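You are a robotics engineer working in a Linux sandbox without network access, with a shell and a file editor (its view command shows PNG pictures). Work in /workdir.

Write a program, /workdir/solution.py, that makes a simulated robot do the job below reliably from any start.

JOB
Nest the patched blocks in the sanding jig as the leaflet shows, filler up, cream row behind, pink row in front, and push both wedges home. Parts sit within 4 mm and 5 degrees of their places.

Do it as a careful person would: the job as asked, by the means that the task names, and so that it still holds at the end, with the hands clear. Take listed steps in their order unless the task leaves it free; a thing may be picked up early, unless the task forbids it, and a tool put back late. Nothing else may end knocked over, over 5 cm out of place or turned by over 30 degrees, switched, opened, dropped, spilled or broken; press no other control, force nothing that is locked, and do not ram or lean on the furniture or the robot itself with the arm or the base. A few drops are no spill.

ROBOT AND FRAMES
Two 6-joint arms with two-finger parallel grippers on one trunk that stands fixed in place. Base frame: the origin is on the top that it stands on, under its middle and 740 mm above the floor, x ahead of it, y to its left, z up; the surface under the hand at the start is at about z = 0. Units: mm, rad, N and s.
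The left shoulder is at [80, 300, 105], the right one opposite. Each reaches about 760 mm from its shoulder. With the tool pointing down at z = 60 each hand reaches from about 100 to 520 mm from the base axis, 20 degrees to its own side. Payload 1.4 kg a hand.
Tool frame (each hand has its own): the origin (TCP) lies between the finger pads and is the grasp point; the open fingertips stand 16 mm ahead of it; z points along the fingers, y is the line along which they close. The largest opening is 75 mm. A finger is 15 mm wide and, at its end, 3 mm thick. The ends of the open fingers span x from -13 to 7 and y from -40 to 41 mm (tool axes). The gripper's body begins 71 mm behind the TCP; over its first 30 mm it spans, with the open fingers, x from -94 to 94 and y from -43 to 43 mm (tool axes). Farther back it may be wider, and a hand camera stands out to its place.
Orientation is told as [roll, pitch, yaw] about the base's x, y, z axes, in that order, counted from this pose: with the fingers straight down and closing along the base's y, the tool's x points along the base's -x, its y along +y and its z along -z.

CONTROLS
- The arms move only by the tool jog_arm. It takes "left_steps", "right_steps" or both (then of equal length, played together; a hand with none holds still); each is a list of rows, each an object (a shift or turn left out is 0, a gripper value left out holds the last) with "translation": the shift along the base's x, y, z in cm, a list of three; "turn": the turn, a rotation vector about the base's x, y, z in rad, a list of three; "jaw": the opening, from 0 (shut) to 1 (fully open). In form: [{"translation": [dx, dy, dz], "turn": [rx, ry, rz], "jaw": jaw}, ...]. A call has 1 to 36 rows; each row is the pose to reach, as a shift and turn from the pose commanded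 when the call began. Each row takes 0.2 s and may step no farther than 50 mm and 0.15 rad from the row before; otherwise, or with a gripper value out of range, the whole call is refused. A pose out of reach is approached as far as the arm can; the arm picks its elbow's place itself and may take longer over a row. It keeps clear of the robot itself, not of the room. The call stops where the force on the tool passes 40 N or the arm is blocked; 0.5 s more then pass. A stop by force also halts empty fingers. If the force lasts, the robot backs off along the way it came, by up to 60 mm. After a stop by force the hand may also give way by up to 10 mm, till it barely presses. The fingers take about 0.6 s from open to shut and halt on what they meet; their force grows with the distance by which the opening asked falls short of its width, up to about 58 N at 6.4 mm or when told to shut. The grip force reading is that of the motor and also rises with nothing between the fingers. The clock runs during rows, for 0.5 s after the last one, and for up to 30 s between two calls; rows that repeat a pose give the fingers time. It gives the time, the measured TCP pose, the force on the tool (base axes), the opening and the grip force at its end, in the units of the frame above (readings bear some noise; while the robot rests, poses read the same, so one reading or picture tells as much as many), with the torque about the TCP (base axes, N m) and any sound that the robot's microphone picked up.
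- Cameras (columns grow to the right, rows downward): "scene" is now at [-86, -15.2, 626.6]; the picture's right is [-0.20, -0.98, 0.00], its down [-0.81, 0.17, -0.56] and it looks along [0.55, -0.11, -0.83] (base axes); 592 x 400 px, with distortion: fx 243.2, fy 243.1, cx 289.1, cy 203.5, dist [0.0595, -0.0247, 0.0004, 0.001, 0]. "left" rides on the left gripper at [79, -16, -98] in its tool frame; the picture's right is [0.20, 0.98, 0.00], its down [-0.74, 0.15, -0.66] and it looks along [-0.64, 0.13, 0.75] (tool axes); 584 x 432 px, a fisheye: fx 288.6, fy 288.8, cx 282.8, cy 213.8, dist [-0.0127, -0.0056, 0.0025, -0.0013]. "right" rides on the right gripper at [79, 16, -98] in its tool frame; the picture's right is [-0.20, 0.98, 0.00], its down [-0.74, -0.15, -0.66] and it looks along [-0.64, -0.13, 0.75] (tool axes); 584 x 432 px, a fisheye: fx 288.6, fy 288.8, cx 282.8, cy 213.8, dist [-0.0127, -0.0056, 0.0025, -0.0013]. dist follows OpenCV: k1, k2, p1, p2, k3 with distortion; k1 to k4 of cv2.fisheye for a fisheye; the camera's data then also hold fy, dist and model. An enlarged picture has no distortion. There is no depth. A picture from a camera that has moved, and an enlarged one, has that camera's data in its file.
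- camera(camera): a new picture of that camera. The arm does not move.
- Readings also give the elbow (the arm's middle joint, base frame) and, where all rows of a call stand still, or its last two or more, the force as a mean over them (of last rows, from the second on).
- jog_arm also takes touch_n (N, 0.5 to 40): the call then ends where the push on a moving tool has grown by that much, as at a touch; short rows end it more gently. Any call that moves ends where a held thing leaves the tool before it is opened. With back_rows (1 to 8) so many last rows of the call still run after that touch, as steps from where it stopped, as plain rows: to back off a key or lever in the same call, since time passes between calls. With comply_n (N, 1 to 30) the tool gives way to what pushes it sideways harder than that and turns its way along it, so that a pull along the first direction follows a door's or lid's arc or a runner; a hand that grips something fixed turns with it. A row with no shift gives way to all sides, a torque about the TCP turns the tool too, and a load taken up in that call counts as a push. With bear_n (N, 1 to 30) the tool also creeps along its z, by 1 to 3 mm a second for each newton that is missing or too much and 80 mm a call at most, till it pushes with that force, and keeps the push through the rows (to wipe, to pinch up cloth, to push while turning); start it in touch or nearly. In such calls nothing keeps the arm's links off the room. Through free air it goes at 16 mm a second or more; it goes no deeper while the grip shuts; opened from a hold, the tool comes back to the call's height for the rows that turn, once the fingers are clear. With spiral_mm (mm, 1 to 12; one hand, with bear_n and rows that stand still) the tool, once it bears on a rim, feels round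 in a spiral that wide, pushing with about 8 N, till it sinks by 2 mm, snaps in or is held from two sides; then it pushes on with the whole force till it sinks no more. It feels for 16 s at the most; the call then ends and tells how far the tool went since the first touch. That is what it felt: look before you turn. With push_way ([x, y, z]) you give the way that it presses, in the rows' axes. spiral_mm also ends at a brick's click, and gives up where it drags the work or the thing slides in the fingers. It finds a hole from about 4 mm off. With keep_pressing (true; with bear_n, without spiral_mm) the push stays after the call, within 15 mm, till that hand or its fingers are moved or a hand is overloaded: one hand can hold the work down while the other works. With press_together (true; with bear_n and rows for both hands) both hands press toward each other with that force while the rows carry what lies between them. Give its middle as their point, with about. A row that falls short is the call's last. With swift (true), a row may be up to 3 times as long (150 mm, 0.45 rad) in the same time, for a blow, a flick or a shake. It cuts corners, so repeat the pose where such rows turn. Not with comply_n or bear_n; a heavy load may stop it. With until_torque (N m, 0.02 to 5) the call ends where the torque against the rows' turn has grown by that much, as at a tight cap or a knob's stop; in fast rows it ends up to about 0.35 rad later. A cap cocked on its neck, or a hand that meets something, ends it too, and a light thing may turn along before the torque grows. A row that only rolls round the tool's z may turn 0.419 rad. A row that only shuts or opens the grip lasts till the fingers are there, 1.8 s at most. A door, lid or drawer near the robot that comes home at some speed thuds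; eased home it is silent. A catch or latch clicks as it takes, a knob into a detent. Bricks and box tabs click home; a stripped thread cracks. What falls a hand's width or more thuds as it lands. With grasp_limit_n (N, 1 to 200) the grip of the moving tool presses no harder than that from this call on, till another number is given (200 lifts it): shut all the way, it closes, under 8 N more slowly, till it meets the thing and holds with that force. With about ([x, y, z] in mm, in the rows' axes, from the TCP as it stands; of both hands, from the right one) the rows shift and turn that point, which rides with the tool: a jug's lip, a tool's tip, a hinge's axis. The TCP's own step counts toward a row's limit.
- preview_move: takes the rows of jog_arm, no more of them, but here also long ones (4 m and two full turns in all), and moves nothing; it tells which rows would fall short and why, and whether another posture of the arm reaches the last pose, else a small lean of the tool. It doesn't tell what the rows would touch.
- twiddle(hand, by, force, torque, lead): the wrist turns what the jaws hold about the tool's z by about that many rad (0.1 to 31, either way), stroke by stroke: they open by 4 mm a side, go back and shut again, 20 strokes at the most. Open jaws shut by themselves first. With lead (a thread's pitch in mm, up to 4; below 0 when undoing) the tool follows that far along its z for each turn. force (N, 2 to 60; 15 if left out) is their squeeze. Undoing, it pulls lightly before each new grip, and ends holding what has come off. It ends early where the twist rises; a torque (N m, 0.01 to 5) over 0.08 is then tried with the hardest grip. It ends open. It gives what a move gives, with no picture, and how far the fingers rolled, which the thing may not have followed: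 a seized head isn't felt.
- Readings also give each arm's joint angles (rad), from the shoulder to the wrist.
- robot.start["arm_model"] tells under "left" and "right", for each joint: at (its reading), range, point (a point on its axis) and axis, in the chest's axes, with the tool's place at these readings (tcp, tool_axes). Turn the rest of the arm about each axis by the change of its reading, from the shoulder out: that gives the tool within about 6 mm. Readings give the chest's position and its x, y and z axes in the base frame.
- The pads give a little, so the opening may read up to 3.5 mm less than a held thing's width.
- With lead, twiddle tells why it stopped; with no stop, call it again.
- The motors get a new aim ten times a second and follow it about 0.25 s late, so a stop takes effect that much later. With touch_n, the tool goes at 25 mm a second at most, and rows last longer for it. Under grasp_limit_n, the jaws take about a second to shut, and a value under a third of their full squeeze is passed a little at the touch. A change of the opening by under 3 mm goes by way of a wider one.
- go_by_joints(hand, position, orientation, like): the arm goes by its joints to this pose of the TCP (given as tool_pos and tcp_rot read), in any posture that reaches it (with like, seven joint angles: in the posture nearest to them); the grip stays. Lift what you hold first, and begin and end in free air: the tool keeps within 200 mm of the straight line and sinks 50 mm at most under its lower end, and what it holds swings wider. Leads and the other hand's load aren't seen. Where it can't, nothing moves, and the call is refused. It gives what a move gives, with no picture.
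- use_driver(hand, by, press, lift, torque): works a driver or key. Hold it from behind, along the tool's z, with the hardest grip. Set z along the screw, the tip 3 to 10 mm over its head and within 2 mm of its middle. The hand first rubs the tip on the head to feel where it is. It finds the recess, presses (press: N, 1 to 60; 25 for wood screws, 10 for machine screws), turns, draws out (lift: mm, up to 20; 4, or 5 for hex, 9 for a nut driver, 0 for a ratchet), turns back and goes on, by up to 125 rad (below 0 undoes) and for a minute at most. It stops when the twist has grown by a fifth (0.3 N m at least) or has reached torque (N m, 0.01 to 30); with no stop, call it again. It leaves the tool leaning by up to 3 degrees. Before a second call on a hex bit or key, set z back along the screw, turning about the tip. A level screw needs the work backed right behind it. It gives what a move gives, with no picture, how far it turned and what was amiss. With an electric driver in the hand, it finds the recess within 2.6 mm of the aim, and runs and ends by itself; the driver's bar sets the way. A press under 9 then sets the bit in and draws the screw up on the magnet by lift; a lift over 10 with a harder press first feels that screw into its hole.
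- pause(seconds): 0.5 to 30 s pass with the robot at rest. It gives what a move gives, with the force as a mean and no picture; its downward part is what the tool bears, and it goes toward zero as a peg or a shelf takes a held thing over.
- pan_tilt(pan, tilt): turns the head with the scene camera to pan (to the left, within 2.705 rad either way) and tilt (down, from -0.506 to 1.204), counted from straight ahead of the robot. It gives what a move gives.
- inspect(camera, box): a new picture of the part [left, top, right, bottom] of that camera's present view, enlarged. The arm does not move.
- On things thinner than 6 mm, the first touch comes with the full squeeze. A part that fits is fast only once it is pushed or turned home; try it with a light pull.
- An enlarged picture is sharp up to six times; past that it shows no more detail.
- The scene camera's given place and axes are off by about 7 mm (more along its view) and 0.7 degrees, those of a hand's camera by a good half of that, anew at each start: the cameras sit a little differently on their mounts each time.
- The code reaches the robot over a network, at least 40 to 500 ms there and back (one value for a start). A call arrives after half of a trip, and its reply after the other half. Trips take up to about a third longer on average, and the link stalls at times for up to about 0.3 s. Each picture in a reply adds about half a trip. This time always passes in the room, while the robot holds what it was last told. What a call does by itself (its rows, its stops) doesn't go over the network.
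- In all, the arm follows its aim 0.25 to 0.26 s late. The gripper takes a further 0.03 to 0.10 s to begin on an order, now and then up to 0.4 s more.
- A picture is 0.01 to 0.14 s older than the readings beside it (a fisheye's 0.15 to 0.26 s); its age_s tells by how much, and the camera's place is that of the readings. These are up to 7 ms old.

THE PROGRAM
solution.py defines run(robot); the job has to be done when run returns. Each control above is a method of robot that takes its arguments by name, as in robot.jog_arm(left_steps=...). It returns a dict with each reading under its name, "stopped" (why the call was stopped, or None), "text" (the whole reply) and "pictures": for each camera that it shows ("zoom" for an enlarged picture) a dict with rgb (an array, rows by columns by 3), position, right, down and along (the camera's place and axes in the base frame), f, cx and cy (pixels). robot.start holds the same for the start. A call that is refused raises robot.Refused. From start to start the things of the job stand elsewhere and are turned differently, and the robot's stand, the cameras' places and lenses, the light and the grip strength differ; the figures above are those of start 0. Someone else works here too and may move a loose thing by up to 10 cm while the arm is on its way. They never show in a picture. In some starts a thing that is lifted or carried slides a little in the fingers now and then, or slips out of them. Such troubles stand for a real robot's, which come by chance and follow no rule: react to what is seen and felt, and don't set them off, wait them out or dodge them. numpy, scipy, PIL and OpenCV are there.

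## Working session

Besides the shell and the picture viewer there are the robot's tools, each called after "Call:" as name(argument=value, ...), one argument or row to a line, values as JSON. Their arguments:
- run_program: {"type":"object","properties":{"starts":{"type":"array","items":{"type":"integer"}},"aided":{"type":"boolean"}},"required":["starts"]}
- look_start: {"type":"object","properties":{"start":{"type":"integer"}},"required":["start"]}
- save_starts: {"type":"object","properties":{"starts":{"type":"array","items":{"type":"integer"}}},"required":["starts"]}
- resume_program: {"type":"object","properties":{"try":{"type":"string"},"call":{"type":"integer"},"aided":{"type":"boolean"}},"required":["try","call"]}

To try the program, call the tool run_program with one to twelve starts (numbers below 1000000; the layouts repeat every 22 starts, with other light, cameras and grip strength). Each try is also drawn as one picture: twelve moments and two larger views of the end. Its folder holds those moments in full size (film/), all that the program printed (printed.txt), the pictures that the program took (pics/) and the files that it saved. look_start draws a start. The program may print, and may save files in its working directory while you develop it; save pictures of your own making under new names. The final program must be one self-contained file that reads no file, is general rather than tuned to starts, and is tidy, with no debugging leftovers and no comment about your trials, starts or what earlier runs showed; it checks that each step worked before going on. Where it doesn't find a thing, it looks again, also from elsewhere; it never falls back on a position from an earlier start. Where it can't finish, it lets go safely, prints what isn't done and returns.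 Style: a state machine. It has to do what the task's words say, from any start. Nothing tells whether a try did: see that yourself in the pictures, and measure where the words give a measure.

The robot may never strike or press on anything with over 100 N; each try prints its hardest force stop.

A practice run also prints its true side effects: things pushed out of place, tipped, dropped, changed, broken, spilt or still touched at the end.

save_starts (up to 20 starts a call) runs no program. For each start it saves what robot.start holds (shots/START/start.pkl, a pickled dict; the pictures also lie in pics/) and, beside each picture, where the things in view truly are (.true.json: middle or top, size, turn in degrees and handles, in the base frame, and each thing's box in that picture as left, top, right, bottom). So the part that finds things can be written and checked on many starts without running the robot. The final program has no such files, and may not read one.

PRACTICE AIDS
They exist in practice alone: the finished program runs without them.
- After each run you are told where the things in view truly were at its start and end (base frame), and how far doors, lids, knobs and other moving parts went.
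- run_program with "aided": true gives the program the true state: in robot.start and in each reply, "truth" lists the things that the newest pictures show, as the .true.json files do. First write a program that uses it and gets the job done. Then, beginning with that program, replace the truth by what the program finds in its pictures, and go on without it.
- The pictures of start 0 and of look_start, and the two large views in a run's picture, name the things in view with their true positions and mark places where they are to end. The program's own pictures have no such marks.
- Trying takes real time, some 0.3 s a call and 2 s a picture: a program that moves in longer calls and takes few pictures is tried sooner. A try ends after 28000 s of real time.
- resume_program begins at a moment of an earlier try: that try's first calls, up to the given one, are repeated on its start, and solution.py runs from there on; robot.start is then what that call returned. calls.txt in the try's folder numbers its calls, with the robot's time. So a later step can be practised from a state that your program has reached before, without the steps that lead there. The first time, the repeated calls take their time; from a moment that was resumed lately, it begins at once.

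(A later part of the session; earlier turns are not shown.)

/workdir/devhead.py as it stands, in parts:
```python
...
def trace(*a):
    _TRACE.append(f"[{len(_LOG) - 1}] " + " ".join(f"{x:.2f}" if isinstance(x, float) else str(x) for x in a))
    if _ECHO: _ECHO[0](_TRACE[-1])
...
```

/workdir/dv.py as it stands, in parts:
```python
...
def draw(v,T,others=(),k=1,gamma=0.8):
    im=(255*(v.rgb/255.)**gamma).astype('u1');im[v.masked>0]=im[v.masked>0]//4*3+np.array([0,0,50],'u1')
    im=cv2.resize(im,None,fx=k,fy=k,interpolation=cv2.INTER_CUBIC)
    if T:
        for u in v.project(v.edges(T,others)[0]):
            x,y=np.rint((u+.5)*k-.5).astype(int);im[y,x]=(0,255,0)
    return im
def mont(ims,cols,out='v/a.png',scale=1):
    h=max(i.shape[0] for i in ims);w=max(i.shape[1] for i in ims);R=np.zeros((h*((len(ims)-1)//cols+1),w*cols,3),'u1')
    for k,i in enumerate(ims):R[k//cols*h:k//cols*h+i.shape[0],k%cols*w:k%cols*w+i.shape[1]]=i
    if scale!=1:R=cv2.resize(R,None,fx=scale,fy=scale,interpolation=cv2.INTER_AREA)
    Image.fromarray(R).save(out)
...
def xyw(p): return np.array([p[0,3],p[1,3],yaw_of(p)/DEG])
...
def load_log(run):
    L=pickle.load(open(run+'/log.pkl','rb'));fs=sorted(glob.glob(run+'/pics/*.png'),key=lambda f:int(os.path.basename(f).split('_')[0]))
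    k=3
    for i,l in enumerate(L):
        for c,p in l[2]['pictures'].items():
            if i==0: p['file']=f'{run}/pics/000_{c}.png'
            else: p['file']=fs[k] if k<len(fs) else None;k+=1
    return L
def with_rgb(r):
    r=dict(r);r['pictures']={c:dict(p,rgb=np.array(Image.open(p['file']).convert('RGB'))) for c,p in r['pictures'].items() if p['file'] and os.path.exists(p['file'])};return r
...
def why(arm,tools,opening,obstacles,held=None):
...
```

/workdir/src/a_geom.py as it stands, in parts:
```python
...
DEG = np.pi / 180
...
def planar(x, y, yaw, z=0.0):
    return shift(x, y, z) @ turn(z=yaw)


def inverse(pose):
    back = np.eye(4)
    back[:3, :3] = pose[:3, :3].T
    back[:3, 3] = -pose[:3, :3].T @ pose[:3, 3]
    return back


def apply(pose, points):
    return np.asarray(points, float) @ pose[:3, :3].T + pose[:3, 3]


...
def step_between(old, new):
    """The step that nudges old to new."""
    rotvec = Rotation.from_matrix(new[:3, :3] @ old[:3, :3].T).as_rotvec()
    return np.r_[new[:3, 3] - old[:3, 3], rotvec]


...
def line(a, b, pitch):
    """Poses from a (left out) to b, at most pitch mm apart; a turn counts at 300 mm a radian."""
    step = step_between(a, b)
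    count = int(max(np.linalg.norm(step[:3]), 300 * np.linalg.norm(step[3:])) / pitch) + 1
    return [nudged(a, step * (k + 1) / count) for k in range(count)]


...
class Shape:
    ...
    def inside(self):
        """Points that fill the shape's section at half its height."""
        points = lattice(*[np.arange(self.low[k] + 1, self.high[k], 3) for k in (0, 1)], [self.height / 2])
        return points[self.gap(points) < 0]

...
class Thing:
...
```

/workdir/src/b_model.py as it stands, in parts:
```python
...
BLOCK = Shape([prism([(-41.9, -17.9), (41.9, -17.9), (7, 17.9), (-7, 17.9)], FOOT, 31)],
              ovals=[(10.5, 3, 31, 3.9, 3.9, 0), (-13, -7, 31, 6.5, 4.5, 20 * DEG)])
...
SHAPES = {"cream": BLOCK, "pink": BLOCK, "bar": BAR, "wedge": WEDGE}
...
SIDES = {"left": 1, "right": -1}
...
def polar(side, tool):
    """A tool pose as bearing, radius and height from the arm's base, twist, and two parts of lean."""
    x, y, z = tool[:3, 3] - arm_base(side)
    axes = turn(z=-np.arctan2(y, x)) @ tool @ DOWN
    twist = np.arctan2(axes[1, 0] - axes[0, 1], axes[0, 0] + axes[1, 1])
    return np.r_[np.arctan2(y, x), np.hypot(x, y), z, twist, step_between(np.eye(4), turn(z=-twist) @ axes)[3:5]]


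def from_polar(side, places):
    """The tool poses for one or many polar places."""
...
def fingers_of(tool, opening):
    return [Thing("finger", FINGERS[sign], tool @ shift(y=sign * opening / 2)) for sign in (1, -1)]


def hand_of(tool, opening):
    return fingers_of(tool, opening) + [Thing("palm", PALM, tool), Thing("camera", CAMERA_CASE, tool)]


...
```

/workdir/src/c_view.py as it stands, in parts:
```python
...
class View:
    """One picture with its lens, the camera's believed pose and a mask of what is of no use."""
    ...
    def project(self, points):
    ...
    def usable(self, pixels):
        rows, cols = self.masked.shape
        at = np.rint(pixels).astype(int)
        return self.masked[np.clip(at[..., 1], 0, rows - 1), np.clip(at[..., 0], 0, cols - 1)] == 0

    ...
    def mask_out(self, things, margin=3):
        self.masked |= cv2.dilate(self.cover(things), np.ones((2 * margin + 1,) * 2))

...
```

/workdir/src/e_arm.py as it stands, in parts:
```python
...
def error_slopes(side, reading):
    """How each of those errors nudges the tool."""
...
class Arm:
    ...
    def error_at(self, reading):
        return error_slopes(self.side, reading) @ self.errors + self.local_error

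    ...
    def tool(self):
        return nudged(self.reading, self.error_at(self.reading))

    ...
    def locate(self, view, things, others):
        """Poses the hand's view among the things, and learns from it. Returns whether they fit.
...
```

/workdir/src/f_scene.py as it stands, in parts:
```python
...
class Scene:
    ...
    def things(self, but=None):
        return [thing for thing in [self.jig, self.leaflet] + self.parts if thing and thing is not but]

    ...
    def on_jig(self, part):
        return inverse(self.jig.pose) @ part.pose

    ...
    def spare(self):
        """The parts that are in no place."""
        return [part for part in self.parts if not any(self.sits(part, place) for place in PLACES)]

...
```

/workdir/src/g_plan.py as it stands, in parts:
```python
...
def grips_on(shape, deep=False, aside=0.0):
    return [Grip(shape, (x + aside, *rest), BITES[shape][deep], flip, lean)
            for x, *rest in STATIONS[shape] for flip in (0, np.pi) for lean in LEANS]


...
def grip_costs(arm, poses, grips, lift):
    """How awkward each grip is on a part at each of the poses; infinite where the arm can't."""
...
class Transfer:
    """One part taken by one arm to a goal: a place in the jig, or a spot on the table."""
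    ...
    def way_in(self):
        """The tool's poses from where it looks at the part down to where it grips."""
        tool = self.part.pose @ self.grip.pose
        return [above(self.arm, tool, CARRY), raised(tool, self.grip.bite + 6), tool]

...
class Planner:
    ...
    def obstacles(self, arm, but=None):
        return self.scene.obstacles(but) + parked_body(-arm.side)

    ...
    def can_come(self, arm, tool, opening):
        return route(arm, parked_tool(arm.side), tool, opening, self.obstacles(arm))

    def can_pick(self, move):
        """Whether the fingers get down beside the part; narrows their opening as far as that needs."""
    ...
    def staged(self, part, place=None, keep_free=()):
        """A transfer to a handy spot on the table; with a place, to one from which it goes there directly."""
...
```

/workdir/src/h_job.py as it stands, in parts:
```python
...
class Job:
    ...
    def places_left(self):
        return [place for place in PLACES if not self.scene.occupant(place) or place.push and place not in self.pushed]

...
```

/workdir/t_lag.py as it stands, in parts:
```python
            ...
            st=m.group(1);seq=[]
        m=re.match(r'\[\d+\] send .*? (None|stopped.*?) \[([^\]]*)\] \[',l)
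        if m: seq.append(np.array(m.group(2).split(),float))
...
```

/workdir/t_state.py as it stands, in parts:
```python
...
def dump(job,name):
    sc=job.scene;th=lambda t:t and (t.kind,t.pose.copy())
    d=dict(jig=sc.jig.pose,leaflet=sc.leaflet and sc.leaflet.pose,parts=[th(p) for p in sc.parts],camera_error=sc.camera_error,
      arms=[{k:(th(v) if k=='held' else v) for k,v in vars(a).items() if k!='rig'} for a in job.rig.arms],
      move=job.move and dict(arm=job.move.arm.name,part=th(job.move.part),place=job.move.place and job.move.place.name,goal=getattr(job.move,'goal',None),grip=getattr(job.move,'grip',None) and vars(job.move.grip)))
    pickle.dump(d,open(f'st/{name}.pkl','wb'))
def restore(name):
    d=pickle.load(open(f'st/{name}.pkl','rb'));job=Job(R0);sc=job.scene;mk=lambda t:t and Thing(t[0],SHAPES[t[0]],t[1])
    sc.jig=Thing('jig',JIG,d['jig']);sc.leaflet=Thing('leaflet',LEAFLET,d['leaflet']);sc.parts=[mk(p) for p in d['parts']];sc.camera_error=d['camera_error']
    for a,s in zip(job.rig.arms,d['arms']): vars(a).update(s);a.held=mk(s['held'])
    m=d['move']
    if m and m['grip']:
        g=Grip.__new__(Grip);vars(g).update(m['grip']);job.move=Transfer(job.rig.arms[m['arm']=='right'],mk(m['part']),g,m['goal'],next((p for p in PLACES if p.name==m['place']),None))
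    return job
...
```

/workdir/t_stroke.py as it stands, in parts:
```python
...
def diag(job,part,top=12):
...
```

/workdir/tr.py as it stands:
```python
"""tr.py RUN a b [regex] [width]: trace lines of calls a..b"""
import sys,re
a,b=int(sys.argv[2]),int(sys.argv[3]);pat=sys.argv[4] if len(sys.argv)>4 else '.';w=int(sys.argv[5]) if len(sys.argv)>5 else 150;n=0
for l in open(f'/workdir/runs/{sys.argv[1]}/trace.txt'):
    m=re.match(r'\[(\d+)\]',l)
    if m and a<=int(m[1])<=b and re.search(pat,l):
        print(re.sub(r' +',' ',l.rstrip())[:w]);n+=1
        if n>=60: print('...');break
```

```bash
cd /workdir && cat > t_x.py <<'E'
from t_state import *
job=restore('017_start9_182');sc=job.scene;pl=job.planner
place=job.places_left()[0]
part=[p for p in sc.spare() if p.kind=='cream'][0]
print(xyw(sc.on_jig(sc.leaflet)),[(p.kind,xyw(sc.on_jig(p)).round().tolist()) for p in sc.spare()])
arm=job.rig.arms[1];grips=grips_on(BLOCK,True);picks=grip_costs(arm,part.pose,grips,22)
for k in np.argsort(picks)[:5]:
    m=Transfer(arm,part,grips[k],None);h,n,t=m.way_in();print(picks[k].round(2),pl.can_pick(m),polar(-1,t),why(arm,line(h,n,15)+line(n,t,8),m.opening,pl.obstacles(arm,part)))
old=pl.can_carry
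def cc(m):
    r=old(m);print('carry',m.arm.name,bool(pl.can_come(m.arm,m.way_in()[0],m.opening)),bool(r),xyw(inverse(sc.jig.pose)@m.goal));return r
pl.can_carry=cc
ol=pl.leads_on
def lo(m,p):
    r=ol(m,p);print('leads',xyw(inverse(sc.jig.pose)@m.goal),bool(r));return r
pl.leads_on=lo
print(pl.staged(part,place))
E
python3 t_x.py 2>&1 | cut -c1-260 | head -30
```

```text
[131.16  24.25  -4.14] [('bar', [-246.0, -17.0, 95.0]), ('wedge', [35.0, 233.0, -74.0]), ('wedge', [49.0, -174.0, -95.0]), ('pink', [-253.0, -257.0, -107.0]), ('pink', [-132.0, 248.0, 124.0]), ('pink', [-24.0, -266.0, 85.0]), ('pink', [-174.0, -418.0, -78.0]),
inf False [  0.12 475.82  29.8   -1.49   0.    -0.87] ['room -0.15', 'finger-pink 10.3', 'camera-jig -5.0', 'camera-wedge -8.8', 'camera-pink 5.2', 'camera-bar 3.9', 'camera-cream -3.4', 'camera-table 0.4', 'self 20.0']
inf False [  0.12 475.87  30.49  -1.49   0.    -0.79] ['room -0.11', 'finger-pink 13.0', 'camera-jig -6.3', 'camera-wedge -9.3', 'camera-pink 5.3', 'camera-bar 7.0', 'camera-cream 4.1', 'camera-table 11.4', 'self 20.0']
inf False [  0.12 475.93  31.05  -1.48   0.    -0.7 ] ['room -0.07', 'finger-pink 13.5', 'camera-jig 3.1', 'camera-wedge -1.6', 'camera-cream 9.2', 'self 20.0']
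inf False [  0.11 475.99  31.49  -1.48   0.    -0.61] ['room -0.05', 'camera-jig 3.6', 'camera-wedge 9.4', 'self 20.0']
inf False [  0.11 476.06  31.81  -1.48   0.    -0.52] ['room -0.04', 'camera-jig 12.3', 'self 20.0']
None
```

```bash
cd /workdir && cat > t_strk.py <<'E'
from dv import *
import re
rows=[]
for run in sorted(glob.glob('runs/01[567]_*')):
    lines=open(run+'/trace.txt').read().split('\n')
    for i,l in enumerate(lines):
        if 'PLAN None slide' not in l: continue
        n=int(l[1:l.index(']')]);w=l.split();arm,kind=w[4],w[5]
        V=[np.array(x.split(),float) for x in re.findall(r'\[([^\]]*)\]',l)[1:]]
        nxt=None;tr=None
        for m in lines[i+1:]:
            if 'PLAN' in m: break
            if f'track {kind}' in m and tr is None and int(m[1:m.index(']')])<n+6: tr=np.array(re.findall(r'\[([^\]]*)\]',m)[1].split(),float)
            if f'part {kind}' in m:
                p=np.array(re.findall(r'\[([^\]]*)\]',m)[1].split(),float)
                if np.linalg.norm(p[:2]-V[0][:2])<130: nxt=p;break
        if nxt is None or len(V)<4: print(run,n,'no result');continue
        side=SIDES[arm];a,b=from_polar(side,V[1]),from_polar(side,V[2])
        jig=[x for x in lines if '] jig' in x][-1];J=np.array(re.findall(r'\[([^\]]*)\]',jig)[1].split(),float);J=planar(J[0],J[1],J[2]*DEG)
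        P=J@planar(V[0][0],V[0][1],V[0][2]*DEG);sh=SHAPES[kind]
        rows.append((run,n,kind,inverse(P)@a,inverse(P)@b,inverse(P)@J@planar(nxt[0],nxt[1],nxt[2]*DEG),inverse(P)@J@planar(V[3][0],V[3][1],V[3][2]*DEG)))
        r=rows[-1];tip=apply(r[3],[0,0,16]);way=(r[4]-r[3])[:3,3];L=np.linalg.norm(way);way/=L
        print(run[5:],n,kind[0],'R%d lean%d'%(V[1][1],np.hypot(*V[1][4:])/DEG),'tip',tip.round(),'way%4d L%d'%(np.arctan2(way[1],way[0])/DEG,L),'arm%4d'%np.cross(tip-sh.inside.mean(0),way)[2],'pred',xyw(r[6]).round(),'got',xyw(r[5]).round())
pickle.dump(rows,open('st/strokes.pkl','wb'))
E
python3 t_strk.py | sed 's/  */ /g; s/\. / /g; s/\.\]/]/g'
```

```text
015_start0 307 w R570 lean20 tip [-8 35 9] way-111 L35 arm 25 pred [ -0 -23 26] got [ 2 -24 21]
015_start10 229 p R126 lean0 tip [ -5 -39 15] way 59 L95 arm 13 pred [ 54 67 -40] got [45 75 -4]
015_start10 257 p R129 lean0 tip [-9 38 15] way -90 L105 arm 8 pred [ -3 -100 -9] got [ -1 -91 1]
015_start10 401 w R496 lean9 tip [11 30 8] way -89 L104 arm -2 pred [ 4 -101 10] got [ 4 -100 4]
015_start15 30 p R601 lean29 tip [ -7 -40 16] way 88 L106 arm -6 pred [ -4 100 13] got [ -2 100 1]
015_start15 49 p R609 lean29 tip [ 3 -44 16] way 118 L105 arm -16 pred [-60 67 65] got [-51 89 2]
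015_start15 64 c R623 lean40 tip [ -3 -45 17] way 89 L105 arm -2 pred [ -4 100 13] got [ -1 101 1]
015_start15 93 c R701 lean55 tip [-36 15 28] way -17 L95 arm -8 pred [ 85 -13 23] got [ 84 -19 2]
015_start15 136 p R729 lean69 tip [-0 27 33] way -90 L106 arm 0 pred [ -3 -100 -9] got [ 4 -56 9]
015_start15 165 p R710 lean60 tip [-27 23 29] way -42 L105 arm -3 pred [ 57 -76 -54] got [ 69 -66 -1]
015_start15 183 p R625 lean40 tip [-30 30 17] way -45 L104 arm -3 pred [ 57 -76 -54] got [ 68 -65 -1]
015_start19 85 p R649 lean40 tip [-50 16 17] way -16 L73 arm -5 pred [ 62 -11 12] got [ 62 -16 -1]
015_start19 102 p R607 lean29 tip [ -8 -34 16] way 89 L103 arm -6 pred [ -4 100 13] got [-24 86 41]
015_start19 119 w R695 lean49 tip [ 4 37 19] way-104 L55 arm 11 pred [ -3 -47 29] got [-14 -48 1]
015_start19 135 w R645 lean40 tip [-0 35 17] way -76 L92 arm 1 pred [ 38 -77 54] got [ 28 -85 17]
015_start19 166 w R600 lean29 tip [20 35 9] way-104 L100 arm -3 pred [-27 -90 -7] got [ 14 -76 47]
015_start19 197 c R722 lean69 tip [-1 29 33] way-103 L71 arm 8 pred [ -4 -58 44] got [-17 -61 1]
015_start19 227 c R693 lean49 tip [34 21 24] way-152 L105 arm 6 pred [-76 -59 47] got [-87 -48 0]
015_start19 384 c R597 lean29 tip [29 23 16] way-149 L104 arm 8 pred [-76 -59 47] got [-85 -51 2]
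015_start19 521 p R195 lean9 tip [18 -6 27] way-150 L79 arm -9 pred [-65 -38 0] got [-53 -25 1]
015_start7 332 w R587 lean29 tip [ 7 39 9] way -74 L105 arm -7 pred [ 35 -95 27] got [ 29 -96 12]
016_start1 183 c R136 lean0 tip [-30 26 15] way -44 L105 arm -1 pred [ 57 -76 -54] got [ 70 -69 -5]
016_start15 74 p R604 lean29 tip [ -1 -39 16] way 105 L104 arm -9 pred [-38 85 54] got [-0 0 0]
016_start15 87 p R609 lean29 tip [ 7 -40 15] way 103 L106 arm 0 pred [-38 85 54] got [ 0 -0 0]
016_start15 101 p R604 lean45 tip [ 6 -38 24] way 105 L104 arm -2 pred [-38 85 54] got [ 0 -0 0]
016_start15 114 p R606 lean45 tip [ 7 -40 22] way 103 L106 arm 0 pred [-38 85 54] got [-24 95 -3]
016_start15 131 p R609 lean29 tip [ 3 -44 16] way 118 L105 arm -16 pred [-60 67 65] got [-48 86 1]
016_start15 149 c R619 lean29 tip [ -7 -40 16] way 89 L105 arm -6 pred [ -4 100 13] got [ 1 104 1]
016_start15 180 c R711 lean55 tip [-45 17 24] way -13 L95 arm -10 pred [ 85 -13 23] got [ 0 0 -0]
016_start15 194 c R700 lean55 tip [-33 22 26] way -14 L45 arm -17 pred [ 33 -18 -31] got [-0 -0 0]
016_start15 209 c R673 lean45 tip [-14 -25 17] way 59 L82 arm -1 pred [ 48 61 -31] got [ 7 63 18]
016_start15 239 c R706 lean55 tip [-24 23 28] way -42 L104 arm -4 pred [ 57 -76 -54] got [-0 0 0]
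016_start16 46 p R647 lean40 tip [ 7 -46 17] way 118 L105 arm -13 pred [-60 67 65] got [-51 87 1]
016_start16 75 c R657 lean40 tip [ -1 -44 17] way 107 L64 arm -12 pred [ -6 55 -33] got [-17 59 1]
016_start16 90 c R593 lean29 tip [ -5 -39 16] way 90 L59 arm -5 pred [-1 55 4] got [ 0 56 1]
016_start16 105 w R656 lean40 tip [ 20 -11 21] way 0 L104 arm 18 pred [ 98 -19 31] got [49 -6 27]
016_start16 121 w R683 lean45 tip [63 -0 21] way 165 L102 arm 7 pred [-94 9 20] got [-96 23 3]
016_start16 154 w R677 lean45 tip [-9 31 21] way -75 L64 arm 11 pred [ 26 -47 44] got [ 23 -51 30]
016_start16 169 w R662 lean45 tip [64 7 21] way 134 L39 arm 39 pred [-13 2 23] got [-8 2 12]
016_start16 185 w R614 lean29 tip [-11 32 16] way-108 L9 arm 26 pred [ 0 -4 5] got [ 1 -5 5]
016_start16 200 w R625 lean40 tip [22 4 22] way 134 L89 arm 7 pred [-60 60 -0] got [-49 52 3]
016_start16 215 w R643 lean40 tip [68 -1 17] way 164 L105 arm 7 pred [-94 9 20] got [-99 28 1]
016_start16 272 c R725 lean60 tip [-26 29 29] way -36 L46 arm -11 pred [ 27 -25 -30] got [ 36 -17 -0]
016_start16 288 c R685 lean49 tip [-27 19 28] way -28 L94 arm -7 pred [ 68 -54 -45] got [ 79 -45 1]
016_start16 479 c R230 lean0 tip [19 -4 27] way -29 L74 arm -10 pred [ 61 -35 -0] got [ 53 -36 -0]
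016_start5 328 c R123 lean0 tip [21 15 26] way-151 L104 arm 7 pred [-76 -59 47] got [-86 -54 11]
016_start8 250 b R215 lean0 tip [182 -3 11] way 179 L105 arm -2 pred [-100 1 -0] got [-98 1 -0]
017_start14 351 w R583 lean29 tip [12 38 9] way -90 L105 arm -3 pred [ 4 -101 10] got [ 3 -100 1]
017_start15 30 p R601 lean29 tip [ -7 -40 16] way 88 L106 arm -6 pred [ -4 100 13] got [ -2 101 0]
017_start15 49 p R609 lean29 tip [ 3 -44 16] way 118 L105 arm -16 pred [-60 67 65] got [-51 88 2]
017_start15 64 c R623 lean40 tip [ -3 -45 17] way 89 L105 arm -2 pred [ -4 100 13] got [ -1 101 2]
017_start15 93 c R702 lean55 tip [-38 8 28] way -12 L94 arm -4 pred [ 85 -13 23] got [ 88 -20 1]
017_start15 122 w R673 lean45 tip [59 -7 21] way-148 L42 arm -37 pred [-22 5 -32] got [-26 2 -17]
017_start15 137 w R669 lean45 tip [62 -1 17] way-149 L46 arm -33 pred [-22 5 -32] got [-27 6 -16]
017_start15 167 p R720 lean60 tip [17 31 25] way-105 L39 arm -7 pred [-13 -26 -29] got [-10 -30 -1]
017_start15 182 p R706 lean55 tip [18 30 24] way-104 L38 arm -9 pred [-13 -26 -29] got [-10 -31 -2]
017_start15 211 p R716 lean60 tip [-8 33 29] way -89 L104 arm 7 pred [ -3 -100 -9] got [ 0 -97 1]
017_start15 255 p R686 lean49 tip [-30 27 24] way -29 L95 arm -12 pred [ 68 -54 -45] got [ 79 -43 1]
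017_start15 270 w R680 lean49 tip [56 0 17] way-136 L20 arm -37 pred [-11 -0 -17] got [-13 1 -6]
017_start15 285 w R683 lean49 tip [58 -3 17] way-134 L20 arm -42 pred [ -7 0 -13] got [-10 1 -6]
017_start16 46 p R647 lean40 tip [ 7 -46 17] way 118 L105 arm -13 pred [-60 67 65] got [-51 86 2]
017_start16 75 c R657 lean40 tip [ -1 -44 17] way 107 L64 arm -12 pred [ -6 55 -33] got [-17 59 0]
017_start16 90 c R593 lean29 tip [ -5 -39 16] way 93 L62 arm -6 pred [-1 60 4] got [-0 59 1]
017_start16 105 w R656 lean40 tip [ 20 -11 21] way 0 L104 arm 18 pred [ 98 -19 30] got [45 -4 24]
017_start16 121 w R684 lean49 tip [61 4 21] way 133 L37 arm 35 pred [-21 6 22] got [-12 3 6]
017_start16 138 w R686 lean45 tip [61 1 21] way 165 L103 arm 7 pred [-94 9 20] got [-94 27 2]
017_start16 169 w R678 lean45 tip [-12 32 21] way -74 L70 arm 13 pred [ 28 -50 49] got [ 23 -54 33]
017_start16 185 w R659 lean40 tip [ 68 -12 17] way 149 L105 arm 13 pred [-86 27 26] got [-84 50 1]
017_start16 260 c R728 lean60 tip [-31 22 29] way -31 L85 arm -7 pred [ 62 -48 -35] got [ 71 -36 0]
017_start16 290 p R738 lean75 tip [16 16 29] way 171 L22 arm 22 pred [-11 -3 17] got [0 0 0]
017_start16 306 p R738 lean75 tip [16 16 29] way 171 L22 arm 22 pred [-11 -3 17] got [-1 -0 0]
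017_start16 322 p R740 lean75 tip [16 15 29] way 171 L22 arm 21 pred [-11 -3 17] got [-1 -0 0]
017_start16 338 p R740 lean75 tip [16 15 29] way 171 L22 arm 21 pred [-11 -3 17] got [-2 -0 1]
017_start16 376 p R757 lean75 tip [13 -7 30] way -29 L103 arm -4 pred [ 87 -50 0] got [ 0 -1 -1]
017_start19 71 p R649 lean40 tip [-50 16 17] way -16 L73 arm -5 pred [ 62 -11 12] got [ 64 -19 0]
017_start19 87 p R606 lean29 tip [ -6 -36 16] way 90 L107 arm -6 pred [ -4 100 13] got [-26 84 43]
017_start19 104 w R691 lean49 tip [ 2 34 21] way -89 L90 arm 6 pred [ 13 -82 42] got [ -0 -84 1]
017_start19 134 w R621 lean29 tip [ 6 30 20] way -91 L83 arm 3 pred [ 2 -81 7] got [ 11 -81 24]
017_start19 165 c R736 lean64 tip [ 9 39 29] way-107 L68 arm 4 pred [ -4 -58 44] got [-16 -58 2]
017_start19 197 c R695 lean49 tip [32 24 24] way-150 L104 arm 8 pred [-76 -59 47] got [-86 -51 -0]
017_start19 528 p R215 lean0 tip [-17 -10 27] way-165 L94 arm -1 pred [-87 -23 0] got [-75 -26 -0]
017_start6 301 w R531 lean9 tip [ 9 28 15] way -90 L105 arm 0 pred [ 4 -101 10] got [ 5 -98 7]
017_start8 364 w R589 lean29 tip [12 39 9] way-104 L105 arm 4 pred [-28 -95 -8] got [ -1 -89 40]
```

```bash
cd /workdir && ls st | grep 017; cat > t_x.py <<'E'
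from t_state import *
L=load_log('runs/017_start16');ims=[]
for n in (293,378):
    job=restore(f'017_start16_{n}');sc=job.scene;arm=job.rig.arms[0]
    v=View(with_rgb(L[n][2])['pictures']['left']);v.pose=arm.tool@arm.mount
    part=max(sc.parts,key=lambda p:p.pose[0,3])
    print(xyw(part.pose),polar(1,arm.tool),arm.error_at(arm.reading)*U,np.sqrt(np.diag(error_slopes(1,arm.reading)@arm.doubt@error_slopes(1,arm.reading).T))*U)
    ims.append(draw(v,[part]+fingers_of(arm.tool,0),k=1.5))
    v.mask_out(hand_of(arm.tool,0)[:3],4)
    t0=arm.tool;print(arm.locate(v,[part],sc.things()),step_between(t0,arm.tool)*U)
mont(ims,2)
E
python3 t_x.py
```

```text
017_start16_293.pkl
017_start9_182.pkl
[501.5  474.68  14.13] [  0.06 738.4   69.39   1.57  -1.3   -0.01] [-4.2  -2.63  9.59 -0.33 -2.04  0.74] [0.49 0.3  0.35 0.05 0.1  0.06]
False [0. 0. 0. 0. 0. 0.]Traceback (most recent call last):
  File "/workdir/t_x.py", line 4, in <module>
    job=restore(f'017_start16_{n}');sc=job.scene;arm=job.rig.arms[0]
  File "/workdir/t_state.py", line 11, in restore
    d=pickle.load(open(f'st/{name}.pkl','rb'));job=Job(R0);sc=job.scene;mk=lambda t:t and Thing(t[0],SHAPES[t[0]],t[1])
                  ~~~~^^^^^^^^^^^^^^^^^^^^^^^
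FileNotFoundError: [Errno 2] No such file or directory: 'st/017_start16_378.pkl'
```

```bash
cd /workdir && sleep 100; ls st | grep 017; cat > t_x.py <<'E'
from t_state import *
L=load_log('runs/017_start16');ims=[]
for n,p in ((293,(6.62,426.56,-166.17)),(378,(9.95,428.21,-164.85))):
    job=restore(f'017_start16_{n}');sc=job.scene;arm=job.rig.arms[0]
    v=View(with_rgb(L[n][2])['pictures']['left']);v.pose=arm.tool@arm.mount
    part=Thing('pink',BLOCK,sc.jig.pose@planar(p[0],p[1],p[2]*DEG))
    print(xyw(part.pose),polar(1,arm.tool),arm.error_at(arm.reading)*U)
    ims.append(draw(v,[part]+fingers_of(arm.tool,0),k=1.5))
    v.mask_out(hand_of(arm.tool,0)[:3],4)
    t0=arm.tool;print(arm.locate(v,[part],sc.things()),step_between(t0,arm.tool)*U)
mont(ims,2)
E
python3 t_x.py; python3 tr.py 017_start16 293 294 track;python3 tr.py 017_start16 378 379 track
```

```text
017_start16_293.pkl
017_start16_378.pkl
017_start16_500.pkl
017_start9_182.pkl
[834.44 350.28 148.45] [  0.06 738.4   69.39   1.57  -1.3   -0.01] [-4.2  -2.63  9.59 -0.33 -2.04  0.74]
True [-0.66  1.57  0.75  0.08 -0.06  0.1 ]
[837.95 349.07 149.77] [  0.07 747.37  68.32  -1.59   1.3    0.01] [-6.15 -3.4   8.52 -0.48 -2.28  0.75]
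True [-0.38 -0.27  0.65 -0.06 -0.13  0.05]
[293] track pink [ 7.89 424.42 -166.25] [-0.64 -2.4 -0.07] 0.92 135.40
[378] track pink [ 8.51 427.86 -165.05] [-1.27 0.78 -0.2 ] 0.97 109.51
```

View /workdir/v/a.png

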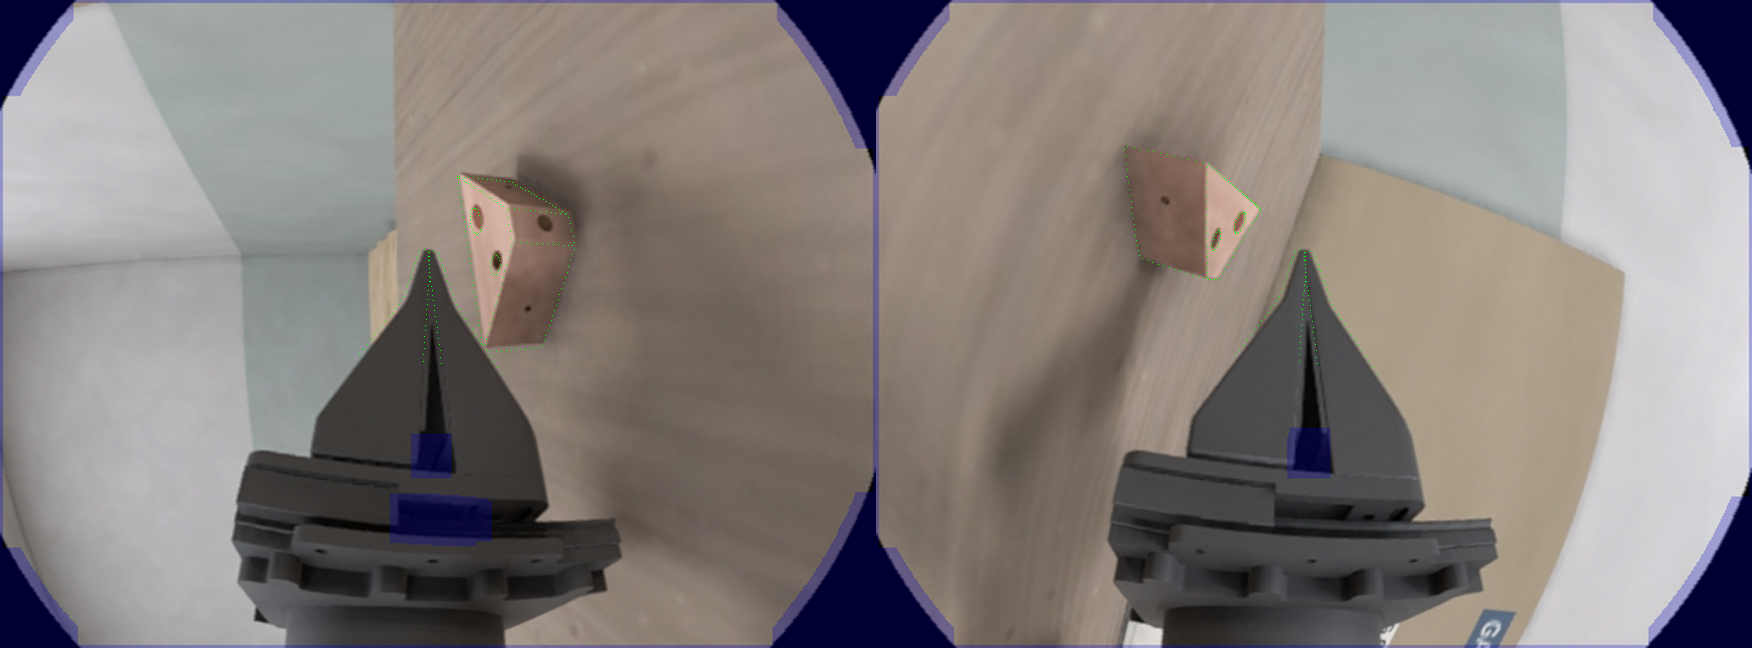

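```bash
cd /workdir && cat > t_x.py <<'E'
from t_state import *
L=load_log('runs/017_start16');ims=[]
job=restore('017_start16_500');sc=job.scene
p=np.array([267,-84,18.])
for n in list(range(500,538)):
    for c,pc in with_rgb(L[n][2])['pictures'].items():
        v=View(pc)
        if c in SIDES: v.pose=v.told
        else: v.pose=v.told@sc.camera_error
        u=v.project(p[None])[0];d=np.linalg.norm(v.pose[:3,3]-p)
        if v.usable(u[None])[0] and c!='scene' and (p-v.pose[:3,3])@v.pose[:3,2]>0:
            r=int(75*v.focal[0]/d);im=cv2.getRectSubPix(v.rgb,(2*r,2*r),tuple(map(float,u)));im=cv2.resize(im,(300,300),interpolation=cv2.INTER_CUBIC);cv2.putText(im,f'{n}{c}',(3,15),0,.5,(255,255,0),1);ims.append(im)
print(len(ims));mont(ims[:12],4)
E
python3 t_x.py
```

```text
5
```

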